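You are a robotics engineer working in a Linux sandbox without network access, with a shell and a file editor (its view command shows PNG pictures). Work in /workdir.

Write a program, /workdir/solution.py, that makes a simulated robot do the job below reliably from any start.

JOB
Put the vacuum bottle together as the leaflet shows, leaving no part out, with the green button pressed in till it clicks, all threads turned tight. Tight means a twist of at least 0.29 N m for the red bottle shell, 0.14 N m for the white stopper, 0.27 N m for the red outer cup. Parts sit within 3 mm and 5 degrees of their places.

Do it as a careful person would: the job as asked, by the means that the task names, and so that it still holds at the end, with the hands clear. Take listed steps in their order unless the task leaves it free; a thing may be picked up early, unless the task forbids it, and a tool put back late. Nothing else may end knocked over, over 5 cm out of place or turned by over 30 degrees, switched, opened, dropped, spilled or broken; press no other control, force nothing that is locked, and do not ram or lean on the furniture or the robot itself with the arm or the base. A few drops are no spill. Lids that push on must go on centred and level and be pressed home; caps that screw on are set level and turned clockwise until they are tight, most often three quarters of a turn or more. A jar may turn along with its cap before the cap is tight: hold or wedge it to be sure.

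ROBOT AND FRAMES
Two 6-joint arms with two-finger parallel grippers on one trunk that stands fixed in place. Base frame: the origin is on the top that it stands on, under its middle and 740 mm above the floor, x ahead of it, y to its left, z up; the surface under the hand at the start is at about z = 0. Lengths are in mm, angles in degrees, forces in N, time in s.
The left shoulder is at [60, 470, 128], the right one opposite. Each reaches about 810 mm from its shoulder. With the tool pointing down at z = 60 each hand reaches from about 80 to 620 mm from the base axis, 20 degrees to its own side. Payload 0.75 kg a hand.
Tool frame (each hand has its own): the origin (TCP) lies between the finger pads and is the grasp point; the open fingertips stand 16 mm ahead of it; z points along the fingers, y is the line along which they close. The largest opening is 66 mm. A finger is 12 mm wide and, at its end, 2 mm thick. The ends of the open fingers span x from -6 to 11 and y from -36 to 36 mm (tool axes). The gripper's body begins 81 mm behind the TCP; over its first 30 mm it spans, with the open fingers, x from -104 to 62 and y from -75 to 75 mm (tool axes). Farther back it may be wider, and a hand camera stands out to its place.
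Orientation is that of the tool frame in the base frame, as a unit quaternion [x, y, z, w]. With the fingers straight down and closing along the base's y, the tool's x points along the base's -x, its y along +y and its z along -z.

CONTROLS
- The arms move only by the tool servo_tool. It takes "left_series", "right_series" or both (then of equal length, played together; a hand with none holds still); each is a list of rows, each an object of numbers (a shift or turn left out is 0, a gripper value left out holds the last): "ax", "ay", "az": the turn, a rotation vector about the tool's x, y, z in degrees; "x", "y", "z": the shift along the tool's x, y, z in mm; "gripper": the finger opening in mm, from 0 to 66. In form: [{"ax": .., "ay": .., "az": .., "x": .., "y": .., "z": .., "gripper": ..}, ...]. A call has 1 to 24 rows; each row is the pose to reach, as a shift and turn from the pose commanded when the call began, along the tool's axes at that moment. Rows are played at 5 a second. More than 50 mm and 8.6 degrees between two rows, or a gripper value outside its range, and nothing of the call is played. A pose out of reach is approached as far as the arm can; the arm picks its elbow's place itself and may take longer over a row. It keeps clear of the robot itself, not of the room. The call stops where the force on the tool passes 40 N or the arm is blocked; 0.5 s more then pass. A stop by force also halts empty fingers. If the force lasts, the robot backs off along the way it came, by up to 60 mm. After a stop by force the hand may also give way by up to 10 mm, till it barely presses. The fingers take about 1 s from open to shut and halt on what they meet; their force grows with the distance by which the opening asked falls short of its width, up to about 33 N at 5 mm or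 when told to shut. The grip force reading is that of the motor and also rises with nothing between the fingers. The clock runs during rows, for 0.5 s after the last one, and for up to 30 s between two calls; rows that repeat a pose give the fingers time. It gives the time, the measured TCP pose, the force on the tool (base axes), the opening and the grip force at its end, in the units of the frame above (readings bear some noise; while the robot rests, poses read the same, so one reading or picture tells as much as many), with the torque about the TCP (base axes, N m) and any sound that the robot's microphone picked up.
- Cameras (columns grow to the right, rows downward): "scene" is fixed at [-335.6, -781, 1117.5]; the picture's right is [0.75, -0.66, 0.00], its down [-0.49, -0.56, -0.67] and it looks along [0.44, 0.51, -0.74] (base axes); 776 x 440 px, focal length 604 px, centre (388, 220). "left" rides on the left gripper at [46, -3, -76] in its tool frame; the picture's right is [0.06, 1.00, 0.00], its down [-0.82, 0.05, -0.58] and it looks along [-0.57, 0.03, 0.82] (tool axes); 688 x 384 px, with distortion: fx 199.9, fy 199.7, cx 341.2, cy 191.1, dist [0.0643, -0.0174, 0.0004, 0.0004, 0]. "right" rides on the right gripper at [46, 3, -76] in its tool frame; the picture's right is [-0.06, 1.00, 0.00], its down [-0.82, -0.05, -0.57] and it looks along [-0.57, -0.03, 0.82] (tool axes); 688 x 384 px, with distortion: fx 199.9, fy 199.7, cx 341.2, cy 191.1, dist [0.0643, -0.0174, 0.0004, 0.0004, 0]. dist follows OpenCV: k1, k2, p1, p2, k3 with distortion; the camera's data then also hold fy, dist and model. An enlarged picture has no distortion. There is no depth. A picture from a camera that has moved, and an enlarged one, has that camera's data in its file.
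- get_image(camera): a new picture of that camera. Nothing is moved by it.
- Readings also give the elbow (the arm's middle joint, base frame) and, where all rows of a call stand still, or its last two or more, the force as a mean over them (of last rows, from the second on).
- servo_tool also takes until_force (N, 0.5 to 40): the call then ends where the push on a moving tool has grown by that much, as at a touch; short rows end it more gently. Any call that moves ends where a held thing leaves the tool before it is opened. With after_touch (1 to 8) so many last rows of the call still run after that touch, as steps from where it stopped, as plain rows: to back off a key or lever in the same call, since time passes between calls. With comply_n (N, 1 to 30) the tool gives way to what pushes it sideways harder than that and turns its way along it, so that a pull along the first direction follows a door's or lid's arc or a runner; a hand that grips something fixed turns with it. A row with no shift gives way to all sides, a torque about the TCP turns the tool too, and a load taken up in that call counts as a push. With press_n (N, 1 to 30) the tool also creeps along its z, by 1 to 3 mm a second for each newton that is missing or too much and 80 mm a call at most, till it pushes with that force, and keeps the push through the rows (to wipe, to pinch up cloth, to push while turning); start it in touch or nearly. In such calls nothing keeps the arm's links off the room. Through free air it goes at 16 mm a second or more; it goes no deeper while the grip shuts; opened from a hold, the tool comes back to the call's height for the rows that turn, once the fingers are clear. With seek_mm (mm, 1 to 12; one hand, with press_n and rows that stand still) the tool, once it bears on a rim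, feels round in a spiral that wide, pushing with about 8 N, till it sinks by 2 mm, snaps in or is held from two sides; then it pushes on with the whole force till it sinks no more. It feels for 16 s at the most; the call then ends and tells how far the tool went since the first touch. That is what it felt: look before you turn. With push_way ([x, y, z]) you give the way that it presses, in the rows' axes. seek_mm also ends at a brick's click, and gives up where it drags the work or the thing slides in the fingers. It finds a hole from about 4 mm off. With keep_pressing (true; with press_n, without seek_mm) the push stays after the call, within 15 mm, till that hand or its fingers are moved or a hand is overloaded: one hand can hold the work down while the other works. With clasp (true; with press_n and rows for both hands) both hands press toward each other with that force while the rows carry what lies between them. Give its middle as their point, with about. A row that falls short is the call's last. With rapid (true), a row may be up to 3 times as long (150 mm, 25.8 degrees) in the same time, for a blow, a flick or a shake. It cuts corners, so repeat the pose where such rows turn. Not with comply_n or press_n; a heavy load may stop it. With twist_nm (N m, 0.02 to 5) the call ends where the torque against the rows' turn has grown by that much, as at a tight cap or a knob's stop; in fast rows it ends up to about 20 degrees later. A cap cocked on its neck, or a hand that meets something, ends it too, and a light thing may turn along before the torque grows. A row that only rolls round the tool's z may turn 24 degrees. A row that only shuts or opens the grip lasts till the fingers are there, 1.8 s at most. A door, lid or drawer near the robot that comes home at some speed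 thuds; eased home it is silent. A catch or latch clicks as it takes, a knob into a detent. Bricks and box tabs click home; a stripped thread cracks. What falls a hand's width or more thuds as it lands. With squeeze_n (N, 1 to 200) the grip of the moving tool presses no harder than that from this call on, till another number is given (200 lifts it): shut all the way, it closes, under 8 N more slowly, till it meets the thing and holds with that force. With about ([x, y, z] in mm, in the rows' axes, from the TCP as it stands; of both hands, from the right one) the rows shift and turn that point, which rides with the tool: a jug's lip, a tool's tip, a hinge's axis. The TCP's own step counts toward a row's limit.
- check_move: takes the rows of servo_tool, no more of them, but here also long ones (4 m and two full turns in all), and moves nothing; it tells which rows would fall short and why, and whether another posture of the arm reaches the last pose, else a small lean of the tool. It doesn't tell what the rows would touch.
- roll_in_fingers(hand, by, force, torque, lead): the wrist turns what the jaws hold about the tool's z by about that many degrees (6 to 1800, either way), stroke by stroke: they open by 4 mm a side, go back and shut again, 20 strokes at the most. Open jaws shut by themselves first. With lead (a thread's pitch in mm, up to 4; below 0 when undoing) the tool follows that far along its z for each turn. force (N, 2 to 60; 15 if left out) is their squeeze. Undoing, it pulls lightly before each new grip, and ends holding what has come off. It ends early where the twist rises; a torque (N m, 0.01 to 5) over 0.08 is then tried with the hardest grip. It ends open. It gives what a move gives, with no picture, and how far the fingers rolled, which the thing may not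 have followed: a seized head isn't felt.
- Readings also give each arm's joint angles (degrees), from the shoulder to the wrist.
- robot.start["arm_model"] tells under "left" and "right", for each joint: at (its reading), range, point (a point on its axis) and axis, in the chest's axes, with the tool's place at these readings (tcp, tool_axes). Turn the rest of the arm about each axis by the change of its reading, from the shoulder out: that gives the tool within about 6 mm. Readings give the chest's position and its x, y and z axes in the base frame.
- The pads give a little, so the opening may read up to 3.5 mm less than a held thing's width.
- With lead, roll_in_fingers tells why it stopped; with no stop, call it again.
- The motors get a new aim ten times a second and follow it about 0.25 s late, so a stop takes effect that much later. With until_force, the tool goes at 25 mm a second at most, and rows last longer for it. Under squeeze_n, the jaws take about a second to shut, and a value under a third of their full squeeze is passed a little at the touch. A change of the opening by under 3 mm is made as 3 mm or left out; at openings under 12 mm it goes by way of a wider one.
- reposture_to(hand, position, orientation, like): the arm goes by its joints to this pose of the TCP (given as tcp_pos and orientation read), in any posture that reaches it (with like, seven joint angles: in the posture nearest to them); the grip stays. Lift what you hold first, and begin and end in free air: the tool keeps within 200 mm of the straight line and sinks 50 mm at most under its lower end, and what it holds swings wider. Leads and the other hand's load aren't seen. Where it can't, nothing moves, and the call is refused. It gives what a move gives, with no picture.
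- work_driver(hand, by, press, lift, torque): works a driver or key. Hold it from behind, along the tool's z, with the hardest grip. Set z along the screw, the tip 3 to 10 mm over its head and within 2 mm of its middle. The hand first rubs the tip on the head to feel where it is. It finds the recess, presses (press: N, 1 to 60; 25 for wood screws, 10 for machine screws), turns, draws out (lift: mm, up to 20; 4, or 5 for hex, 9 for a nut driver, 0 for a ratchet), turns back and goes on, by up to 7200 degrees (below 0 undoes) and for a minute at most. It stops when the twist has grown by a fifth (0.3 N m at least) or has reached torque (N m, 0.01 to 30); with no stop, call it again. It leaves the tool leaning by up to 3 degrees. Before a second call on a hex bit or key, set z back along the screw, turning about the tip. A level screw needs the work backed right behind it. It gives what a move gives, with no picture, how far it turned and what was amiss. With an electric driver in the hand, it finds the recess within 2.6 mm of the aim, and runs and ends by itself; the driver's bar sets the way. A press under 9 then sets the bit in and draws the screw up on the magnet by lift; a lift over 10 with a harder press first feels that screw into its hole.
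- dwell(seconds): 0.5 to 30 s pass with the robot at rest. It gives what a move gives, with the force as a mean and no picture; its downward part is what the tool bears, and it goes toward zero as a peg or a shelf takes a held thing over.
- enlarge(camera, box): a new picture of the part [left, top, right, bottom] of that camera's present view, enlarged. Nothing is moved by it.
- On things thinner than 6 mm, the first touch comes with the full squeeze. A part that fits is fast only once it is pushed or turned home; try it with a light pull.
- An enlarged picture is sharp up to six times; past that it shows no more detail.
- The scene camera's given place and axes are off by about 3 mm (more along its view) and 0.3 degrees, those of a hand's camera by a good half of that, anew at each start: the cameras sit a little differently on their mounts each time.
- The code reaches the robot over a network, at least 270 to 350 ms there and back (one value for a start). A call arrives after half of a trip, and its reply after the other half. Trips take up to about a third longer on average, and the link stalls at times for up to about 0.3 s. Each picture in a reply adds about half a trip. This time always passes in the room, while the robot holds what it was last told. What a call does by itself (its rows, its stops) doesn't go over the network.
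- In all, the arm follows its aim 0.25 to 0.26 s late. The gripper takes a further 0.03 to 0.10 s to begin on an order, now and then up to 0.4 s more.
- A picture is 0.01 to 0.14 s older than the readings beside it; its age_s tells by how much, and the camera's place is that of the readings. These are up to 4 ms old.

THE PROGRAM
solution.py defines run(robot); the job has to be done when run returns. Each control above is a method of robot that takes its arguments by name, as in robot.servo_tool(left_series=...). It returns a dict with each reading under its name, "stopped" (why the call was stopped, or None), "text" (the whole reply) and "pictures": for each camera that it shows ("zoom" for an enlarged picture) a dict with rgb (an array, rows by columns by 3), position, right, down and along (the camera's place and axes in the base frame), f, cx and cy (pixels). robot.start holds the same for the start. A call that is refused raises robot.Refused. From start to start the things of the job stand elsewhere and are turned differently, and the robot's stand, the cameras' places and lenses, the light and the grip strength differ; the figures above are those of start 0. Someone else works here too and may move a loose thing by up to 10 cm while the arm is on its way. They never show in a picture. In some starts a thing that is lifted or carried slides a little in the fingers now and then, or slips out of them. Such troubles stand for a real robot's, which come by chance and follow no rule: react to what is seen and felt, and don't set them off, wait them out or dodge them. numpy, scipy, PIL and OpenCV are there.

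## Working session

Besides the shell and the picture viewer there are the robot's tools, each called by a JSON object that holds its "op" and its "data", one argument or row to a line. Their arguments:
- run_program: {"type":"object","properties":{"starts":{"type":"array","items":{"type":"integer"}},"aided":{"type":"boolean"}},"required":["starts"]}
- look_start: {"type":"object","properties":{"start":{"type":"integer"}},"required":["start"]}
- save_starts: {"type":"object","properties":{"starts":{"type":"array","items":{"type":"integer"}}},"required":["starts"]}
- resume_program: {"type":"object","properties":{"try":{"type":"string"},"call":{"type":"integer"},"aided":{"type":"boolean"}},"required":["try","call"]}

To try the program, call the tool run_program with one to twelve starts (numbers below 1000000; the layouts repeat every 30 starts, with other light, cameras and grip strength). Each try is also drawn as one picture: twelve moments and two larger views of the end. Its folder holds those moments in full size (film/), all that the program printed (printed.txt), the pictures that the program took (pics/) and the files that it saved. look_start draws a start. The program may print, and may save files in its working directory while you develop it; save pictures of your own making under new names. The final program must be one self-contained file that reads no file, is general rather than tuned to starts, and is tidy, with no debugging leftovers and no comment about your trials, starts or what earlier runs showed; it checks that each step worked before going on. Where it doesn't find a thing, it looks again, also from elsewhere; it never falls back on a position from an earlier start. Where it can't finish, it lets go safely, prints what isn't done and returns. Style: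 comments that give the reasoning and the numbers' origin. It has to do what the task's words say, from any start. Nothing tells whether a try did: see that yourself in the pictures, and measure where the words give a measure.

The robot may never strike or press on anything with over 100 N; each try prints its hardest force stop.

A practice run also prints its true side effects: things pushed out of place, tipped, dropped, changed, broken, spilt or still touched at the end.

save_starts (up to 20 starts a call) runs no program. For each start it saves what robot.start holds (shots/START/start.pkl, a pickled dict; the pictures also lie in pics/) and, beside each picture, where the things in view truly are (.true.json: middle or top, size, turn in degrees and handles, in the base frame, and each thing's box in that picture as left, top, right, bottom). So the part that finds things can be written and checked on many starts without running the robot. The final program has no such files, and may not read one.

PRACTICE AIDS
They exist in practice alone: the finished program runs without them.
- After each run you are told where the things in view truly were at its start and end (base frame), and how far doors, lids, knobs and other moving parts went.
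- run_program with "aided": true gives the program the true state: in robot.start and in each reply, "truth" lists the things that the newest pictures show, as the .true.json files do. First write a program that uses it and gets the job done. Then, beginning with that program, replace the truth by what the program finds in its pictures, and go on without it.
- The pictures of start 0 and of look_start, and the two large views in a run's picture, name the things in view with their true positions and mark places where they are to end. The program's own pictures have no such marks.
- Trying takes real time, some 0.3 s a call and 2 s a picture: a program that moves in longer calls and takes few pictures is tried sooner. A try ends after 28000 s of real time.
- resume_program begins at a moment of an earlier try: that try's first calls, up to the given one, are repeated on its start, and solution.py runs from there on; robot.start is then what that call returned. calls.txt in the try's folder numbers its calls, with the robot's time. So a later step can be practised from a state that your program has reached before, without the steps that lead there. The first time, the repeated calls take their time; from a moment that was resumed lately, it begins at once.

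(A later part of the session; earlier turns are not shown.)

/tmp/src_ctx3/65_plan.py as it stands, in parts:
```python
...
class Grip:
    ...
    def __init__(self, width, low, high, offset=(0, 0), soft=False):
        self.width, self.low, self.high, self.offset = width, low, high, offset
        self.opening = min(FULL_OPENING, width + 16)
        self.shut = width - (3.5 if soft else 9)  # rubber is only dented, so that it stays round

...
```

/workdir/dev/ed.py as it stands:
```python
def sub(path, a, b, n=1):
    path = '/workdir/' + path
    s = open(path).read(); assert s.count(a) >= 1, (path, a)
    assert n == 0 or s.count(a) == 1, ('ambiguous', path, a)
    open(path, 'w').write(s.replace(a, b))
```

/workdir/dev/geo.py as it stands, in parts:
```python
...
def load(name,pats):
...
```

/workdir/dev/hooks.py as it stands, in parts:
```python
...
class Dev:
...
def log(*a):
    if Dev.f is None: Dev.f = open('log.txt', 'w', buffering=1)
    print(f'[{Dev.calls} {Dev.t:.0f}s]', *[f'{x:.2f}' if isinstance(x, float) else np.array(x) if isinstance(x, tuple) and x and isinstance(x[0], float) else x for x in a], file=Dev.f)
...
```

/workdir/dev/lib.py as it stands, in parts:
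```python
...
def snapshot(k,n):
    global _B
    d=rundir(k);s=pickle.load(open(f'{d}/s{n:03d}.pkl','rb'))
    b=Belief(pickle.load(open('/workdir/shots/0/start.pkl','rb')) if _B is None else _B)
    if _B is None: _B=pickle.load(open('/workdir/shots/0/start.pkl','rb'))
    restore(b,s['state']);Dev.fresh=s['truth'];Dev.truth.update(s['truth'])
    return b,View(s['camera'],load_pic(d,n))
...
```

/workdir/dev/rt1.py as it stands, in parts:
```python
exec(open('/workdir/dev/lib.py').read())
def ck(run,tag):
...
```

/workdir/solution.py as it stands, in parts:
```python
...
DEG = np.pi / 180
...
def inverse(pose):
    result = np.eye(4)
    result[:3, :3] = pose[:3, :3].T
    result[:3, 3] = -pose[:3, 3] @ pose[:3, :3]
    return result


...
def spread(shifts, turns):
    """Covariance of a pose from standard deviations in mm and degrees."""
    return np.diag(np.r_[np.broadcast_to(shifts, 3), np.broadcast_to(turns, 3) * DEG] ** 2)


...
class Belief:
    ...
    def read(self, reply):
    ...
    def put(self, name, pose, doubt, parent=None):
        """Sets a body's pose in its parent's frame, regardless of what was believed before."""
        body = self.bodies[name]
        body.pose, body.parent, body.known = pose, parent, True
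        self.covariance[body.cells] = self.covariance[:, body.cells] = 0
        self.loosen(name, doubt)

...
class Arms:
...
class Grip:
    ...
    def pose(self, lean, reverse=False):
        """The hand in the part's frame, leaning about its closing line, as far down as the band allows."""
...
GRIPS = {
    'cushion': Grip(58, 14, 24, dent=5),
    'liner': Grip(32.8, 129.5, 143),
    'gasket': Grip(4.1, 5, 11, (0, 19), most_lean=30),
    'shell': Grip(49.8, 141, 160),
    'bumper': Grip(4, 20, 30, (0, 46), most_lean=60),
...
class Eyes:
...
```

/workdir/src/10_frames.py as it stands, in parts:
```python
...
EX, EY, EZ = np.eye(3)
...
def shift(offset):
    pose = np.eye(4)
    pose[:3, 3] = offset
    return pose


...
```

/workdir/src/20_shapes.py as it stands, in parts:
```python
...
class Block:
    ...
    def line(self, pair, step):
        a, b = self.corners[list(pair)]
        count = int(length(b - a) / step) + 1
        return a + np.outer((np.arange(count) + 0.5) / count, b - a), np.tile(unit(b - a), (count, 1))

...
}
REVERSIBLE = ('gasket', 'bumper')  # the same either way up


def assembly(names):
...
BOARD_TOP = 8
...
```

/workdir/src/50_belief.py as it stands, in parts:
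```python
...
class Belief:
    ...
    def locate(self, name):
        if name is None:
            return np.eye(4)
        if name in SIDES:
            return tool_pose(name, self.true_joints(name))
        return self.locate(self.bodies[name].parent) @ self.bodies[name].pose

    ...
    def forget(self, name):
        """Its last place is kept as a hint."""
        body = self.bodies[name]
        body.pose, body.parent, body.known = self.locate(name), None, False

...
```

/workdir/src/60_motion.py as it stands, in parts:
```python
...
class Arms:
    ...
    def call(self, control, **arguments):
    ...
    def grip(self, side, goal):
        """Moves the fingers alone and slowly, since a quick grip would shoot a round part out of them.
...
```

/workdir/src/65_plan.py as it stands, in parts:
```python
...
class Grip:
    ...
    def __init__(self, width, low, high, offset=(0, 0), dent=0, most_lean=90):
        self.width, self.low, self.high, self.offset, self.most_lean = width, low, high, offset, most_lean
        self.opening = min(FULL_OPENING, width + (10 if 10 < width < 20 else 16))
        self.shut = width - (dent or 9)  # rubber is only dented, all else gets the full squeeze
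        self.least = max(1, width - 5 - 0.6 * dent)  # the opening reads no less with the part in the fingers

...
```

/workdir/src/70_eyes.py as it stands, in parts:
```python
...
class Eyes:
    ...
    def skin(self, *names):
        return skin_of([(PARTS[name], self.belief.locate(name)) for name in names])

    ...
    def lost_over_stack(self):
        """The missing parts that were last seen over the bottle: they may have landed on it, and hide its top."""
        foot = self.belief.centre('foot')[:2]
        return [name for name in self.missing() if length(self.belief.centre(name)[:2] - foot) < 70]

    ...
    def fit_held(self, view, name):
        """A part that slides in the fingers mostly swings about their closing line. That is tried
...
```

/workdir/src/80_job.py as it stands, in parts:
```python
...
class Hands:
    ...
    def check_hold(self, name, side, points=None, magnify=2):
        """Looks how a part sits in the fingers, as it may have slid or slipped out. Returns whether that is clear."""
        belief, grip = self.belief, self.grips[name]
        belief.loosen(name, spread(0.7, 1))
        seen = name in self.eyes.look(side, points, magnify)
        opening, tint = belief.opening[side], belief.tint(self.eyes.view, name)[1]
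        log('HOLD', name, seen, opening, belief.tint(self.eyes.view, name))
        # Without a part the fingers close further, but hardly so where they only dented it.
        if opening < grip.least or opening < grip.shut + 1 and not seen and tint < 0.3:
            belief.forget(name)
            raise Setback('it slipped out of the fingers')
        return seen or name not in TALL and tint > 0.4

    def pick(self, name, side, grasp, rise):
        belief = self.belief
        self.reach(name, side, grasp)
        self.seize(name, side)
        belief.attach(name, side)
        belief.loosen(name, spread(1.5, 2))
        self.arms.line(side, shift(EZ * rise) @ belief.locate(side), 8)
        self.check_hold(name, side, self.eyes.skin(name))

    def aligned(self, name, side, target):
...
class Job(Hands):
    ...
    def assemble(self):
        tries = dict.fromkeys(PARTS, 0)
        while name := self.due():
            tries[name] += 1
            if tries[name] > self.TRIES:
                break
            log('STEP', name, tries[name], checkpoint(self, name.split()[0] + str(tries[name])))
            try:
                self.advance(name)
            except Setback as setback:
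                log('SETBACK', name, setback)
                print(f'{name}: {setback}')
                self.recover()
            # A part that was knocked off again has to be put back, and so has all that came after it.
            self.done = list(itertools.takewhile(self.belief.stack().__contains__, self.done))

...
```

```bash
cd /workdir; cat src/68_search.py; sed -n 1,58p src/40_view.py
```

```text
# ---------------------------------------------------------------------------------------------
# Finding things whose place is unknown: colour proposes, and a fit of the edges decides.

TABLE_LOW, TABLE_HIGH = np.array([-400, -660]), np.array([330, 590])  # in the board's frame
CROWN = Shape(rod(32, 90, (0, 0, 145)))  # in the foot's frame


def floor_grid(low, high, step):
    xs, ys = (np.arange(a, b, step) for a, b in zip(low, high))
    return np.stack(np.meshgrid(xs, ys, [0.], indexing='ij'), -1)[:, :, 0]


def white_balance(belief, view):
    """The gain that makes the commonest colour in front of the robot, which is the board's, look like WOOD."""
    points = carry(inverse(belief.locate(view.camera)), floor_grid((190, -420), (530, 480), 12).reshape(-1, 3))
    points = points[view.contains(view.project(points)) & unhidden(points, belief.screens(view.camera))]
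    if len(points) < 50:
        return np.ones(3)
    colours = np.exp(view.log[view.cells(view.project(points))]) - 19.5
    alike = unit(colours) @ unit(colours).T > np.cos(3.5 * DEG)
    return WOOD / np.median(colours[alike[alike.sum(1).argmax()]], 0)


def board_place(view, pose):
    """Where a rectangle of the board's size covers the most wood and the least table."""
    grid = floor_grid((0, -800), (750, 900), 5) + EZ * BOARD_TOP
    cover = cv2.blur(view.evidence('wood', view.project(carry(inverse(pose), grid))),
                     (2 * BOARD_HALF[::-1] // 5).tolist(), borderType=cv2.BORDER_CONSTANT)
    return grid[np.unravel_index(cover.argmax(), cover.shape)] * [1, 1, 0]


def at_rest(name, tilt, heading=0):
    """A part's pose on the level z = 0, tilted toward a heading, with its centre over the origin."""
    part = PARTS[name]
    pose = turn(EZ * heading) @ turn(EY * tilt) @ shift(-part.centre)
    return shift(-EZ * carry(pose, part.skin)[:, 2].min()) @ pose


def rests(name):
    """The ways in which a part can lie still, in groups of equal height."""
    if name == 'ring':
        return [[at_rest(name, 0, heading) for heading in ALL_ROUND]]
    # The strainer lies on its flange and its lower end; the button may also lean on its stem and its rim.
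    lying = {'foot': (), 'strainer': (83,), 'button': (42, 90)}.get(name, (90,))
    groups = [[at_rest(name, 0)]] + [[at_rest(name, tilt * DEG, heading) for heading in ALL_ROUND] for tilt in lying]
    if name not in ('foot', 'liner', 'shell', *REVERSIBLE):  # the tall ones do not stay on their necks
        groups.append([at_rest(name, np.pi)])
    return groups


class Sighting:
    """A part fitted to a view, from a guess of how it rests."""

    def __init__(self, search, name, guess, doubt):
        view, part = search.view, search.parts[name]
        self.name, self.part, self.guess, self.doubt = name, part, guess, doubt
        rotation = np.kron(np.eye(2), search.into[:3, :3])
        self.match = match = Match(view, lambda pose: [(part, pose)], part.centre, search.into @ guess,
                                   rotation @ doubt @ rotation.T, search.screens)
        self.likely, self.merit = False, -np.inf
        if match.quality < 0.4 or match.share < 0.6:
            return
        self.pose = inverse(search.into) @ match.pose
        self.points = silhouette(view, part, match.pose)[0]
        pixels = view.project(self.points)
        self.tint = search.evidence(name, pixels).sum() / (len(pixels) + 3)
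        # A fit to a piece of something larger has more of the same colour all round it.
        self.halo = view.evidence(part.colour, match.edges.surround(4)).clip(0).mean() * (part.colour != 'mirror')
        self.score = match.quality + 0.4 * self.tint - 0.5 * self.halo
        self.likely = self.tint > 0.1 and self.score > 0.7
        # The light comes from above, so the faces that look up are the bright ones: that tells the
        # closed end of a cup from the open one.
        upward = part.normals(carry(inverse(match.pose), self.points)) @ self.pose[2, :3]
        moments = np.cov(upward, view.log[view.cells(pixels)].mean(1))
        self.shading = moments[0, 1] / np.sqrt((moments[0, 0] + 0.02) * (moments[1, 1] + 0.003))
        standing = guess[2, 2] > 0.7  # as things mostly do; another way of resting has to fit better
        self.merit = match.merit + 4 * np.sqrt(len(match.edges)) * (0.3 * self.shading + 0.15 * standing)

    def clashes(self, rival):
        """Whether two sightings claim the same room or the same pixels."""
        shared = 1 - unhidden(3 * self.points, [(rival.part, rival.match.pose)]).mean()
        return shared > 0.4 or clearance(carry(self.pose, self.part.skin), [(rival.part, rival.pose)]) < -4


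def without_clashes(sightings):
    kept = []
    for sighting in sightings:
        if not any(sighting.clashes(k) or k.clashes(sighting) for k in kept):
            kept.append(sighting)
    return kept


class Search:
    """Looks for parts in one view, among the pixels that nothing known accounts for."""

    def __init__(self, belief, view, without=()):
        self.view, self.board = view, belief.locate('board')
        self.parts = {**PARTS, 'foot': assembly(belief.stack())}
        self.into = inverse(belief.locate(view.camera))
        self.screens = belief.screens(view.camera, without)
        pixels = np.mgrid[2:view.size[1]:4, 2:view.size[0]:4][::-1]
        rays = view.rays(pixels.reshape(2, -1).T)
        board = self.into @ self.board
        points = rays * (board[:3, 3] @ board[:3, 2] / np.minimum(rays @ board[:3, 2], -1e-3))[:, None]
        spots = carry(inverse(board), points)[:, :2]
        known = [piece for piece in self.screens if piece[0] is not NESTS] + [(LEAFLET, board)]
        if len(belief.stack()) > 2 and belief.knows('foot'):  # what shows on the bottle's top is not on the table
            known.append((CROWN, self.into @ belief.locate('foot')))
        fresh = ((spots > TABLE_LOW) & (spots < TABLE_HIGH)).all(1) & unhidden(points, known)
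        # The cloth is white with yellow stripes, so only the pale parts are not looked for there.
        self.fresh = [cv2.erode(np.uint8(mask).reshape(pixels.shape[1:]), np.ones((3, 3)))
                      for mask in (fresh & unhidden(points, [(CLOTH, board)]), fresh)]

    def evidence(self, name, pixels):
        colour = self.parts[name].colour
        fresh = self.fresh[colour in ('red', 'orange', 'green', 'dark')]
        cells = tuple(np.minimum(cells // 4, size - 1) for cells, size in zip(self.view.cells(pixels), fresh.shape))
        evidence = self.view.evidence(colour, pixels)
        return np.where(fresh[cells], evidence, np.minimum(evidence, 0))

    def patches(self, name, height, least=0.08):
        """The middles of the best patches of a part's colour, taken to lie at some height."""
        part = self.parts[name]
        grid = carry(self.board, floor_grid(TABLE_LOW, TABLE_HIGH, 4)) + EZ * height
        size = int(part.radius / 2) | 1
        cover = cv2.blur(self.evidence(name, self.view.project(carry(self.into, grid))).clip(0), (size, size))
        cover = cv2.blur(cover, (size // 2 | 1,) * 2)
        for _ in range(4):
            best = np.unravel_index(cover.argmax(), cover.shape)
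            if cover[best] < least:
                return
            yield grid[best]
            cover[length(grid - grid[best]) < 1.2 * part.reach + 10] = 0

    def slide(self, name, pose):
        """Slides a pose over the table to where it covers the most of its colour: (cover, share, pose)."""
        part = self.parts[name]
        points, area = silhouette(self.view, part, self.into @ pose)
        offset, cover = np.zeros(3), 0
        for step in (part.reach / 5, part.reach / 18):
            offsets = offset + floor_grid((-4, -4), (5, 5), 1).reshape(-1, 3) * step
            covers = self.evidence(name, self.view.project(points + (offsets @ self.into[:3, :3].T)[:, None])).sum(1)
            offset, cover = offsets[covers.argmax()], covers.max()
        return cover * area, cover / (len(points) + 1), shift(offset) @ pose

    def bedded(self, name, pose):
        """Sets a pose down along the line of sight, and tells how far from level it may rest."""
        part = self.parts[name]
        low = carry(inverse(self.board) @ pose, part.skin)
        low = low[low[:, 2] < low[:, 2].min() + 9] * [1, 1, 0] + EZ * (BOARD_TOP + 2)
        inside = (BOARD_HALF - abs(low[:, :2])).min(1)
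        uneven = inside.min() < 3 and inside.max() > -10 or NESTS.distance(low).min() < 3
        sight = carry(pose, part.middle) - inverse(self.into)[:3, 3]
        drop = BOARD_TOP if inside.max() < 0 else 2 * (inside.min() < 0)
        tilt = 0.4 if abs(pose[2, 2]) > 0.9 and (not uneven or name == 'liner') else 12 if uneven else 4
        play = 3 + part.reach / 10
        return (shift(sight * drop / abs(sight[2])) @ pose,
                spread((play, play, 3.5 if tilt > 4 else tilt / 4 + 0.4), (tilt, tilt, 10)))

    def on_table(self, name):
        """The likely sightings of a loose part, one for each patch of its colour."""
        found = []
        for group in rests(name):
            for spot in self.patches(name, BOARD_TOP + carry(group[0], self.parts[name].middle)[2]):
                tries = [self.slide(name, shift((*spot[:2], BOARD_TOP)) @ pose) for pose in group]
                for _, share, pose in sorted(tries, key=lambda t: -t[0])[:3]:
                    if share > 0.1:
                        found.append(Sighting(self, name, *self.bedded(name, pose)))
        return without_clashes(sorted((s for s in found if s.likely), key=lambda s: -s.merit))

    def best(self, names):
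        """Sightings that agree with each other, the surest and largest first."""
        found = [sighting for name in names for sighting in self.on_table(name)]
        return without_clashes(sorted(found, key=lambda s: -s.score * s.part.reach ** 0.2))
# ---------------------------------------------------------------------------------------------
# Pictures, and the fit of a shape's edges to them. All of it is in the camera's frame.

# Colours as they were measured in pictures that show the board's wood as WOOD: the direction in RGB,
# how many degrees it may be off, and the range of lengths from shade to light.
WOOD = np.array([96, 72, 52])
COLOURS = {
    'wood': ((73, 55, 40), 2.0, 40, 190), 'table': ((49, 66, 57), 2.0, 50, 240),
    'red': ((95, 25, 19), 5.5, 30, 200), 'orange': ((88, 43, 20), 4.5, 45, 240),
    'yellow': ((79, 59, 19), 4.5, 55, 280), 'green': ((42, 77, 48), 4.0, 40, 200),
    'white': ((60, 58, 55), 2.5, 85, 450), 'cream': ((64, 59, 49), 2.2, 85, 420),
    'metal': ((60, 58, 55), 4.0, 0, 250), 'dark': ((60, 57, 56), 3.5, 0, 100),
    'mirror': ((59, 60, 54), 12, 0, 450),
}


class View:
    DIRECTIONS = 8

    def __init__(self, camera, picture, gain=1):
        self.camera, self.gain = camera, gain
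        self.rgb = picture['rgb']
        self.focal = picture['f']
        self.centre = np.array([picture['cx'], picture['cy']]) - 0.5
        self.size = np.array(self.rgb.shape[1::-1])
        # In logarithms an edge is as strong in shade as in light; the 20 damps the grain of dark parts.
        self.log = np.log(cv2.GaussianBlur(self.rgb.astype(np.float32), (0, 0), 0.8) + 20)
        self.edge_maps, self.tints = None, {}

    def project(self, points):
        return self.centre + self.focal * points[..., :2] / np.maximum(points[..., 2:], 1e-3)

    def rays(self, pixels):
        return unit(np.c_[(pixels - self.centre) / self.focal, np.ones(len(pixels))])

    def contains(self, pixels, border=3):
        return ((pixels > border) & (pixels < self.size - 1 - border)).all(-1)

    def cells(self, pixels):
        """Row and column of the nearest pixels."""
        return tuple(np.clip(pixels[..., i] + 0.5, 0, self.size[i] - 1).astype(np.intp) for i in (1, 0))

    def evidence(self, colour, pixels):
        """Near 1 where pixels have a colour, near -1 where they show wood or table instead, else near 0."""
        if colour not in self.tints:
            shown = (np.exp(self.log[::2, ::2]) - 19.5) * self.gain
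            light = length(shown)
            weights = []
            for direction, tolerance, darkest, lightest in map(COLOURS.get, dict.fromkeys((colour, 'wood', 'table'))):
                angle = np.arccos(np.clip(shown @ unit(np.array(direction)) / light, -1, 1))
                width = np.hypot(tolerance * DEG, 1.5 / light)  # the grain is about 1.5 levels
                beyond = np.log(np.clip(light, darkest, lightest) / light) / 0.15
                weights.append(np.exp(-0.5 * (angle / width) ** 2 - 0.5 * beyond ** 2) * 3 * DEG / width)
            self.tints[colour] = (weights[0] - sum(weights[1:])) / (sum(weights) + 0.03)
            if colour == 'mirror':  # it shows the wood too, but in streaks that the board does not have
                grey, window = self.log[::2, ::2].mean(2), (int(np.clip(self.focal / 250, 5, 15)) | 1,) * 2
                streaks = np.sqrt(abs(cv2.blur(grey * grey, window) - cv2.blur(grey, window) ** 2))
                self.tints[colour] = np.maximum(self.tints[colour], np.clip(streaks / 0.04 - 1.3, -1, 1))
```

```bash
cd /workdir; cat > /tmp/e2.py <<'EOF'
import sys; sys.path.insert(0,'dev')
from ed import sub
sub('src/20_shapes.py', """REVERSIBLE = ('gasket', 'bumper')  # the same either way up
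""", """REVERSIBLE = ('gasket', 'bumper')  # the same either way up
TALL = ('liner', 'shell')
""")
sub('src/68_search.py', """('foot', 'liner', 'shell', *REVERSIBLE)""", """('foot', *TALL, *REVERSIBLE)""")
sub('src/80_job.py', '''        # Without a part the fingers close further, but hardly so where they only dented it.
        if opening < grip.least or opening < grip.shut + 1 and not seen and tint < 0.3:
''', '''        # Only a soft part lets the fingers close as far as they were told.
        if opening < max(grip.shut, 0) + 1.5 and not (grip.dent and (seen or tint > 0.3)):
''')
sub('src/65_plan.py', '''        self.width, self.low, self.high, self.offset, self.most_lean = width, low, high, offset, most_lean
''', '''        self.width, self.low, self.high, self.offset = width, low, high, offset
        self.dent, self.most_lean = dent, most_lean
''')
EOF
python3 /tmp/e2.py; sed -n 184,215p src/20_shapes.py; python3 - <<'EOF'
import json,glob
seen={}
for f in sorted(glob.glob('/workdir/shots/*/pics/*.true.json')):
    s=int(f.split('/')[3])
    for t in json.load(open(f)) if isinstance(json.load(open(f)),list) else json.load(open(f)).get('things',[]):
        if 'leaflet' in t['name'] and s%30 not in seen: seen[s%30]=t
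for k in sorted(seen): print(k,{a:b for a,b in seen[k].items() if a not in('box','name')})
EOF
```

```text
TALL = ('liner', 'shell')


def assembly(names):
    """Some parts in their seats as one shape in the foot's frame; its colour is that of the largest."""
    if len(names) == 1:
        return PARTS['foot']
    largest = PARTS['shell' if 'shell' in names else 'liner' if 'liner' in names else 'foot']
    return Part(largest.colour, 0, PARTS['foot'].solids[0].outline,
                *(Turned(PARTS[name].solids[0].outline, EZ * PARTS[name].seat) for name in names if name != 'foot'))


# The work board, with its frame on the table under its middle, and the wooden nests on it.
BOARD_TOP = 8
BOARD_HALF = np.array([185, 450])
BOX_EDGES = [(a, a + bit) for a in range(8) for bit in (1, 2, 4) if not a & bit]
NESTS = Shape(tube(21, 27, 12, (-45, -170, BOARD_TOP)), tube(12.5, 17.5, 12, (85, -100, BOARD_TOP)),
              tube(5, 9, 4, (-65, -385, BOARD_TOP)))
BOARD = Shape(box((-185, 185), (-450, 450), (0, BOARD_TOP), BOX_EDGES), *NESTS.solids)

# What stands round the board, in its frame: the leaflet on its stand (which is given 80 mm of play
# to either side), the cloth and the wall.
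LEAFLET = Shape(Block([(x, y, z) for y in (-290, 290) for x, z in ((194, 0), (285, 268), (300, 268), (395, 0))]))
CLOTH = Shape(Block(list(itertools.product((-175, 45), (-640, -475), (0, 8)))
                    + list(itertools.product((-160, 25), (-630, -530), (60,)))))
WALL = Shape(box((-900, 900), (680, 900), (0, 1200)), step=500)
# The mast rises from the base's origin, leans back to a knee and carries a head.
MAST = Shape(rod(50, 80), box((-185, -135), (-25, 25), (570, 740)), box((-150, -65), (-65, 65), (635, 745)),
             Block([(x + lean, y, z) for x in (-25, 25) for y in (-25, 25) for lean, z in ((10, 50), (-162, 572))]),
             step=100)
0 {'centre': [658.0, -47.0, 133.0], 'size': [420.0, 193.0, 265.0], 'yaw': -90.0, 'tilt': 0, 'foot_top_z': [0.0, 265.0]}
1 {'centre': [656.0, 10.0, 133.0], 'size': [420.0, 193.0, 265.0], 'yaw': -90.0, 'tilt': 0, 'foot_top_z': [0.0, 265.0]}
2 {'centre': [656.0, -40.0, 133.0], 'size': [420.0, 193.0, 265.0], 'yaw': -90.0, 'tilt': 0, 'foot_top_z': [0.0, 265.0]}
3 {'centre': [662.0, 49.0, 133.0], 'size': [420.0, 193.0, 265.0], 'yaw': -91.0, 'tilt': 0, 'foot_top_z': [0.0, 265.0]}
4 {'centre': [658.0, 94.0, 133.0], 'size': [420.0, 193.0, 265.0], 'yaw': -90.0, 'tilt': 0, 'foot_top_z': [0.0, 265.0]}
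5 {'centre': [658.0, 75.0, 133.0], 'size': [420.0, 193.0, 265.0], 'yaw': -90.0, 'tilt': 0, 'foot_top_z': [0.0, 265.0]}
6 {'centre': [656.0, 10.0, 133.0], 'size': [420.0, 193.0, 265.0], 'yaw': -90.0, 'tilt': 0, 'foot_top_z': [0.0, 265.0]}
7 {'centre': [656.0, 60.0, 133.0], 'size': [420.0, 193.0, 265.0], 'yaw': -90.0, 'tilt': 0, 'foot_top_z': [0.0, 265.0]}
8 {'centre': [656.0, -40.0, 133.0], 'size': [420.0, 193.0, 265.0], 'yaw': -90.0, 'tilt': 0, 'foot_top_z': [0.0, 265.0]}
9 {'centre': [656.0, -40.0, 133.0], 'size': [420.0, 193.0, 265.0], 'yaw': -90.0, 'tilt': 0, 'foot_top_z': [0.0, 265.0]}
10 {'centre': [656.0, -40.0, 133.0], 'size': [420.0, 193.0, 265.0], 'yaw': -90.0, 'tilt': 0, 'foot_top_z': [0.0, 265.0]}
11 {'centre': [664.0, 75.0, 133.0], 'size': [420.0, 193.0, 265.0], 'yaw': -90.0, 'tilt': 0, 'foot_top_z': [0.0, 265.0]}
12 {'centre': [656.0, 60.0, 133.0], 'size': [420.0, 193.0, 265.0], 'yaw': -90.0, 'tilt': 0, 'foot_top_z': [0.0, 265.0]}
13 {'centre': [656.0, 10.0, 133.0], 'size': [420.0, 193.0, 265.0], 'yaw': -90.0, 'tilt': 0, 'foot_top_z': [0.0, 265.0]}
14 {'centre': [656.0, -40.0, 133.0], 'size': [420.0, 193.0, 265.0], 'yaw': -90.0, 'tilt': 0, 'foot_top_z': [0.0, 265.0]}
15 {'centre': [656.0, 10.0, 133.0], 'size': [420.0, 193.0, 265.0], 'yaw': -90.0, 'tilt': 0, 'foot_top_z': [0.0, 265.0]}
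16 {'centre': [656.0, 10.0, 133.0], 'size': [420.0, 193.0, 265.0], 'yaw': -90.0, 'tilt': 0, 'foot_top_z': [0.0, 265.0]}
17 {'centre': [658.0, -40.0, 133.0], 'size': [420.0, 193.0, 265.0], 'yaw': -90.0, 'tilt': 0, 'foot_top_z': [0.0, 265.0]}
18 {'centre': [662.0, -5.0, 133.0], 'size': [420.0, 193.0, 265.0], 'yaw': -90.0, 'tilt': 0, 'foot_top_z': [0.0, 265.0]}
19 {'centre': [656.0, -40.0, 133.0], 'size': [420.0, 193.0, 265.0], 'yaw': -90.0, 'tilt': 0, 'foot_top_z': [0.0, 265.0]}
20 {'centre': [661.0, 8.0, 133.0], 'size': [420.0, 193.0, 265.0], 'yaw': -91.0, 'tilt': 0, 'foot_top_z': [0.0, 265.0]}
21 {'centre': [656.0, -40.0, 133.0], 'size': [420.0, 193.0, 265.0], 'yaw': -90.0, 'tilt': 0, 'foot_top_z': [0.0, 265.0]}
22 {'centre': [656.0, -40.0, 133.0], 'size': [420.0, 193.0, 265.0], 'yaw': -90.0, 'tilt': 0, 'foot_top_z': [0.0, 265.0]}
23 {'centre': [656.0, -40.0, 133.0], 'size': [420.0, 193.0, 265.0], 'yaw': -90.0, 'tilt': 0, 'foot_top_z': [0.0, 265.0]}
24 {'centre': [659.0, 1.0, 133.0], 'size': [420.0, 193.0, 265.0], 'yaw': -89.0, 'tilt': 0, 'foot_top_z': [0.0, 265.0]}
25 {'centre': [662.0, -48.0, 133.0], 'size': [420.0, 193.0, 265.0], 'yaw': -91.0, 'tilt': 0, 'foot_top_z': [0.0, 265.0]}
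26 {'centre': [656.0, -40.0, 133.0], 'size': [420.0, 193.0, 265.0], 'yaw': -90.0, 'tilt': 0, 'foot_top_z': [0.0, 265.0]}
27 {'centre': [656.0, 60.0, 133.0], 'size': [420.0, 193.0, 265.0], 'yaw': -90.0, 'tilt': 0, 'foot_top_z': [0.0, 265.0]}
28 {'centre': [656.0, 60.0, 133.0], 'size': [420.0, 193.0, 265.0], 'yaw': -90.0, 'tilt': 0, 'foot_top_z': [0.0, 265.0]}
29 {'centre': [657.0, 84.0, 133.0], 'size': [420.0, 193.0, 265.0], 'yaw': -90.0, 'tilt': 0, 'foot_top_z': [0.0, 265.0]}
```

```bash
cd /workdir; dev/S 43_1058 | grep -n "outer" | head -12; ls runs/043_start1058/ | grep -v "^[sv][0-9]" | head -40
```

```text
11:[6 12s] FOUND outer cup scene camera 0.71 15.01
13:[16 12s] FOUND outer cup scene camera 0.95 184.84
180:[840 1445s] STEP outer cup 1 
181:[843 1445s] PLAN outer cup 6.56 right
182:[854 1466s] GRIP outer cup 57.20 32.60
183:[857 1470s] SETBACK-DROP outer cup 0.00 [ 558.79 -309.45 89.94]
184:[858 1473s] SETBACK outer cup drop
185:[859 1473s] HOLD outer cup False 50.00 [ 1. -0.13]
186:[863 1484s] STEP outer cup 2 
187:[866 1484s] LOOKOUT right 30 ['outer cup']
188:[868 1489s] LOOKOUT right 0 ['outer cup']
189:[870 1492s] LOOKOUT right 60 ['outer cup']
calls.txt
ck_bumper1.pkl
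ck_button1.pkl
ck_cushion1.pkl
ck_cushion2.pkl
ck_cushion3.pkl
ck_cushion4.pkl
ck_gasket1.pkl
ck_inner1.pkl
ck_liner1.pkl
ck_liner2.pkl
ck_outer1.pkl
ck_outer10.pkl
ck_outer2.pkl
ck_outer3.pkl
ck_outer4.pkl
ck_outer5.pkl
ck_outer6.pkl
ck_outer7.pkl
ck_outer8.pkl
ck_outer9.pkl
ck_ring1.pkl
ck_ring2.pkl
ck_shell1.pkl
ck_stopper1.pkl
ck_stopper2.pkl
ck_strainer1.pkl
ck_strainer2.pkl
film.png
log.txt
printed.txt
solution.py
```

```bash
cd /workdir; cat > /tmp/e3.py <<'EOF'
import sys; sys.path.insert(0,'dev')
from ed import sub
sub('src/80_job.py', '''        self.arms.line(side, shift(EZ * rise) @ belief.locate(side), 8)
        self.check_hold(name, side, self.eyes.skin(name))
''', '''        for lift in (rise, 40, 40, 40):  # a long part may swing in the fingers and leave its far end on the board
            self.arms.line(side, shift(EZ * lift) @ belief.locate(side), 8)
            self.check_hold(name, side, self.eyes.skin(name))
            if self.eyes.skin(name)[:, 2].min() > BOARD_TOP + 15:
                break
''')
sub('src/80_job.py', '''            # A part that was knocked off again has to be put back, and so has all that came after it.
''', '''            if 'gasket' in self.done and not self.belief.bodies['gasket'].known:  # it only leaves with the liner
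                self.belief.forget('liner')
            # A part that was knocked off again has to be put back, and so has all that came after it.
''')
EOF
python3 /tmp/e3.py; cat > dev/late_weak.py <<'EOF'
_seize, _loosen = Hands.seize, Hands.loosen_grip
def seize(self, name, side):
    if name in TALL and self.belief.locate(name)[2, 2] < .5:
        if not hasattr(Dev, 'rng2'): Dev.rng2 = np.random.default_rng(int(self.eyes.lenses['scene'].rgb.sum()) + 1)
        n = float(Dev.rng2.uniform(8, 20)); Dev.weak = side
        log('SETBACK-WEAK', name, n)
        self.arms.call('servo_tool', **{side + '_series': [{'gripper': float(self.grips[name].opening)}]}, squeeze_n=n)
    _seize(self, name, side)
def loosen_grip(self, side):
    _loosen(self, side)
    if getattr(Dev, 'weak', None) == side:
        Dev.weak = None
        self.arms.call('servo_tool', **{side + '_series': [{'x': 0.}]}, squeeze_n=200)
Hands.seize, Hands.loosen_grip = seize, loosen_grip
EOF
cat dev/late_x1.py; cat dev/build.py; sed -n 140,245p src/65_plan.py
```

```text
STOP_AT = 'shell'
def experiment(job):
    if isinstance(job.handled, set): job.handled = dict.fromkeys(job.handled, 0); job.efforts = dict.fromkeys(PARTS, 0)
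    job.parking = {side: job.planner.aside(side) for side in SIDES}
    old = Job.advance
    def advance(self, name):
        if name == STOP_AT: raise KeyboardInterrupt
        return old(self, name)
    Job.advance = advance
    try: job.assemble()
    except KeyboardInterrupt: pass
    print(job.done)
"""build.py [final | extra files...]: joins src/*.py (and the dev hooks) into solution.py"""
import sys, glob
parts = [open(f).read().strip('\n') for f in sorted(glob.glob('/workdir/src/*.py'))]
if sys.argv[1:] != ['final']:
    parts += [open(f).read() for f in sys.argv[1:] if 'late' not in f] + [open('/workdir/dev/hooks.py').read()] + [open(f).read() for f in sys.argv[1:] if 'late' in f]
if sys.argv[1:] == ['final']:
    parts = ['\n'.join(l for l in p.split('\n') if not l.lstrip().startswith('log(')) for p in parts]
text = '\n\n\n'.join(parts) + '\n'
compile(text, 'solution.py', 'exec')
open('/workdir/solution.py', 'w').write(text)
print(text.count('\n'), 'lines')
            cost += 3 * sunk + self.station_cost(side, poses, opening, name, part_pose)
            if cost < best[0]:
                best = (cost, inverse(part_pose) @ poses[0])
        return best

    def stations(self, name, grip, pose, rise, letting_go=False):
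        """best_station() as a function of the way to take a part: (side, lean, reverse)."""
        opening = grip.width + 6 if letting_go else grip.opening
        return functools.cache(lambda side, lean, reverse: self.best_station(
            side, name, grip.pose(lean * DEG, reverse), opening, pose, rise))

    @staticmethod
    def cheapest(grip, take, put, tilt):
        """The best way to take a part that rests at some tilt from one of two stations and put it at
        the other: (cost, side, grasp)."""
        best, inverted = (np.inf, None, None), tilt > 130 * DEG
        sizes = [] if inverted else list(range(0, grip.most_lean + 1, 15))
        # Near the table the hand can lean 50 degrees to the camera's side and 40 to the other: just a quarter turn.
        if tilt > 60 * DEG and not any(grip.offset):
            sizes += [130, 120, 150, 165, 180] if inverted else [105, 120, 130]
        for lean, side, reverse in itertools.product(leans(sizes), SIDES, {False, any(grip.offset)}):
            cost = 0 if inverted else (lean / 30) ** 2
            for station in (take, put):
                if cost < best[0]:
                    cost += station(side, lean, reverse)[0]
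            if cost < best[0]:
                best = (cost, side, take(side, lean, reverse)[1])
        return best

    def resting_places(self, name):
        """Free places on the board to set a part down and take it anew, for each way in which it can rest."""
        board, part = self.belief.locate('board'), PARTS[name]
        others = self.belief.body_pieces(['board', name]) + [(NESTS, board)]
        spots = carry(board, floor_grid((-140, -360), (100, 361), 40).reshape(-1, 3) + EZ * BOARD_TOP)
        room = np.array([clearance(spot + np.outer([5, 40], EZ), others) - part.radius for spot in spots]).clip(None, 45)
        wanted = (self.belief.centre(name) + 2 * self.belief.centre('foot')) / 3
        chosen = []
        for spot in spots[np.argsort(length(spots - wanted) - 5 * room)]:
            if len(chosen) < 6 and all(length(spot - taken) > 75 for taken in chosen):
                chosen.append(spot)
        for group in rests(name):
            places = [shift(spot) @ pose for spot in chosen for pose in group[::2]]
            yield [place for place in places if clearance(carry(place, part.skin), others) > 12]

    def aside(self, side):
        """The resting posture in which an arm hides the least of the board from the scene camera."""
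        into = inverse(self.belief.locate('scene camera'))
        spots = carry(into @ self.belief.locate('board'), floor_grid((-220, -450), (200, 451), 30).reshape(-1, 3))
        pieces, options = self.obstacles(side, with_other_arm=False), []
        for yaw, (shoulder, elbow, pitch) in itertools.product(
                (-5, 10, 25) if side == 'left' else (-30, -55, -80, -105, -130), FOLDED):
            joints = np.array([yaw, shoulder, elbow, 0, pitch, 0]) * DEG
            arm = [(shape, into @ pose) for shape, pose in arm_pieces(side, joints, FULL_OPENING)]
            if self.gap(side, joints, FULL_OPENING, pieces) > 35 and clearance(np.zeros((1, 3)), arm) > 60:
                options.append((1 - unhidden(spots, arm).mean() + 0.03 * abs(joints[0]), joints))
        return min(options, key=lambda option: option[0])[1]

    def route(self, side, goal, opening, held, room):
        """Stations in joint space that lead to the goal with some room to spare, or None."""
        start = self.belief.true_joints(side)
        pieces = self.obstacles(side, [held]) + self.floor()
        load = carry(self.belief.relative(held, side), PARTS[held].skin[::3]) if held else None
        pieces += next((cloth for cloth in map(self.cloth, range(0, 60, 10))
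                        if all(self.gap(side, joints, opening, cloth, load) > 3 for joints in (start, goal))), [])
        ends = [(carry(tool_pose(side, joints), FINGERTIP), self.gap(side, joints, opening, pieces, load))
                for joints in (start, goal)]
        levers = np.array([550, 550, 450, 250, 300, 110])  # how far each joint moves the hand at the most
        tightest, known = min(0, leeway(start), leeway(goal)) - DEG, {}

        def free(a, b):
            key = (a.tobytes(), b.tobytes())
            if key not in known:
                steps = np.linspace(a, b, int(abs(b - a) @ levers / 35) + 3)[1:]
                known[key] = all(map(roomy, self.random.permutation(steps)))
            return known[key]

        def roomy(joints):  # near the ends, a little less room than they have will do
            tip = carry(tool_pose(side, joints), FINGERTIP)
            needed = min([room] + [min(gap - 1.5, 0.7 * gap) + 0.08 * length(tip - end) for end, gap in ends])
            return leeway(joints) > tightest and self.gap(side, joints, opening, pieces, load) > needed

        def lifted(joints):
            radius, height = wrist_place(joints)
            return [joints] + [with_wrist_at(joints, r, level) for level in (200, 290, 370, 440) if level > height + 20
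                               for r in {radius, np.clip(radius, 220, 300)}]

        # A missing part may stand anywhere, so then the ways that pass 60 mm over its height come first.
        missing = [part.height for name, part in PARTS.items() if not self.belief.knows(name)]
        safe = 150 + max(missing, default=-np.inf) + (PARTS[held].height if held else 0)

        def cost(stations):
            too_low = any(wrist_place(joints)[1] < safe for joints in stations[1:-1])
            return abs(np.diff(stations, axis=0)).sum(0) @ levers + 2000 * too_low

        tries = sorted(([start, a, b, goal] for a in lifted(start) for b in lifted(goal)), key=cost)
        for i in self.random.integers(len(tries), size=80):
            middle = (start + goal) / 2 + self.random.normal(size=6) * 25 * DEG
            middle = with_wrist_at(middle, *self.random.uniform((130, 250), (420, 440)))
            tries.append(tries[i][:2] + [middle] + tries[i][2:])
        for stations in tries:
            legs = [(a, b) for a, b in zip(stations, stations[1:]) if length(a - b) > 1e-6]
            if all(free(a, b) for a, b in legs):
                return [b for _, b in legs] or [goal]
        return None
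```

```bash
cd /workdir; sed -i 's/uniform(8, 20)/uniform(9, 22)/' dev/late_weak.py; python3 dev/build.py dev/late_weak.py; python3 -m pyflakes solution.py 2>&1 | head
python3 - <<'EOF'
import sys; sys.path.insert(0,'/workdir/dev')
exec(open('/workdir/dev/lib.py').read())
# smoke test of fit_held on a start picture
st=pickle.load(open('/workdir/shots/0/start.pkl','rb'))
class R: start=st; Refused=Exception
b=Belief(st); a=Arms(R,b); e=Eyes(a,b)
b.put('board',shift((363,-40,0)),spread(1,1))
b.put('shell',inverse(GRIPS['shell'].pose(60*DEG)),spread(1,1),'right')
import time; t=time.time(); print(e.fit_held(e.lenses['right'],'shell'),time.time()-t, e.lost_over_stack())
EOF
```

```text
2599 lines
python3.13: No module named pyflakes
False 0.5064535140991211 ['foot', 'cushion', 'liner', 'gasket', 'bumper', 'ring', 'strainer', 'stopper', 'button', 'inner cup', 'outer cup']
```

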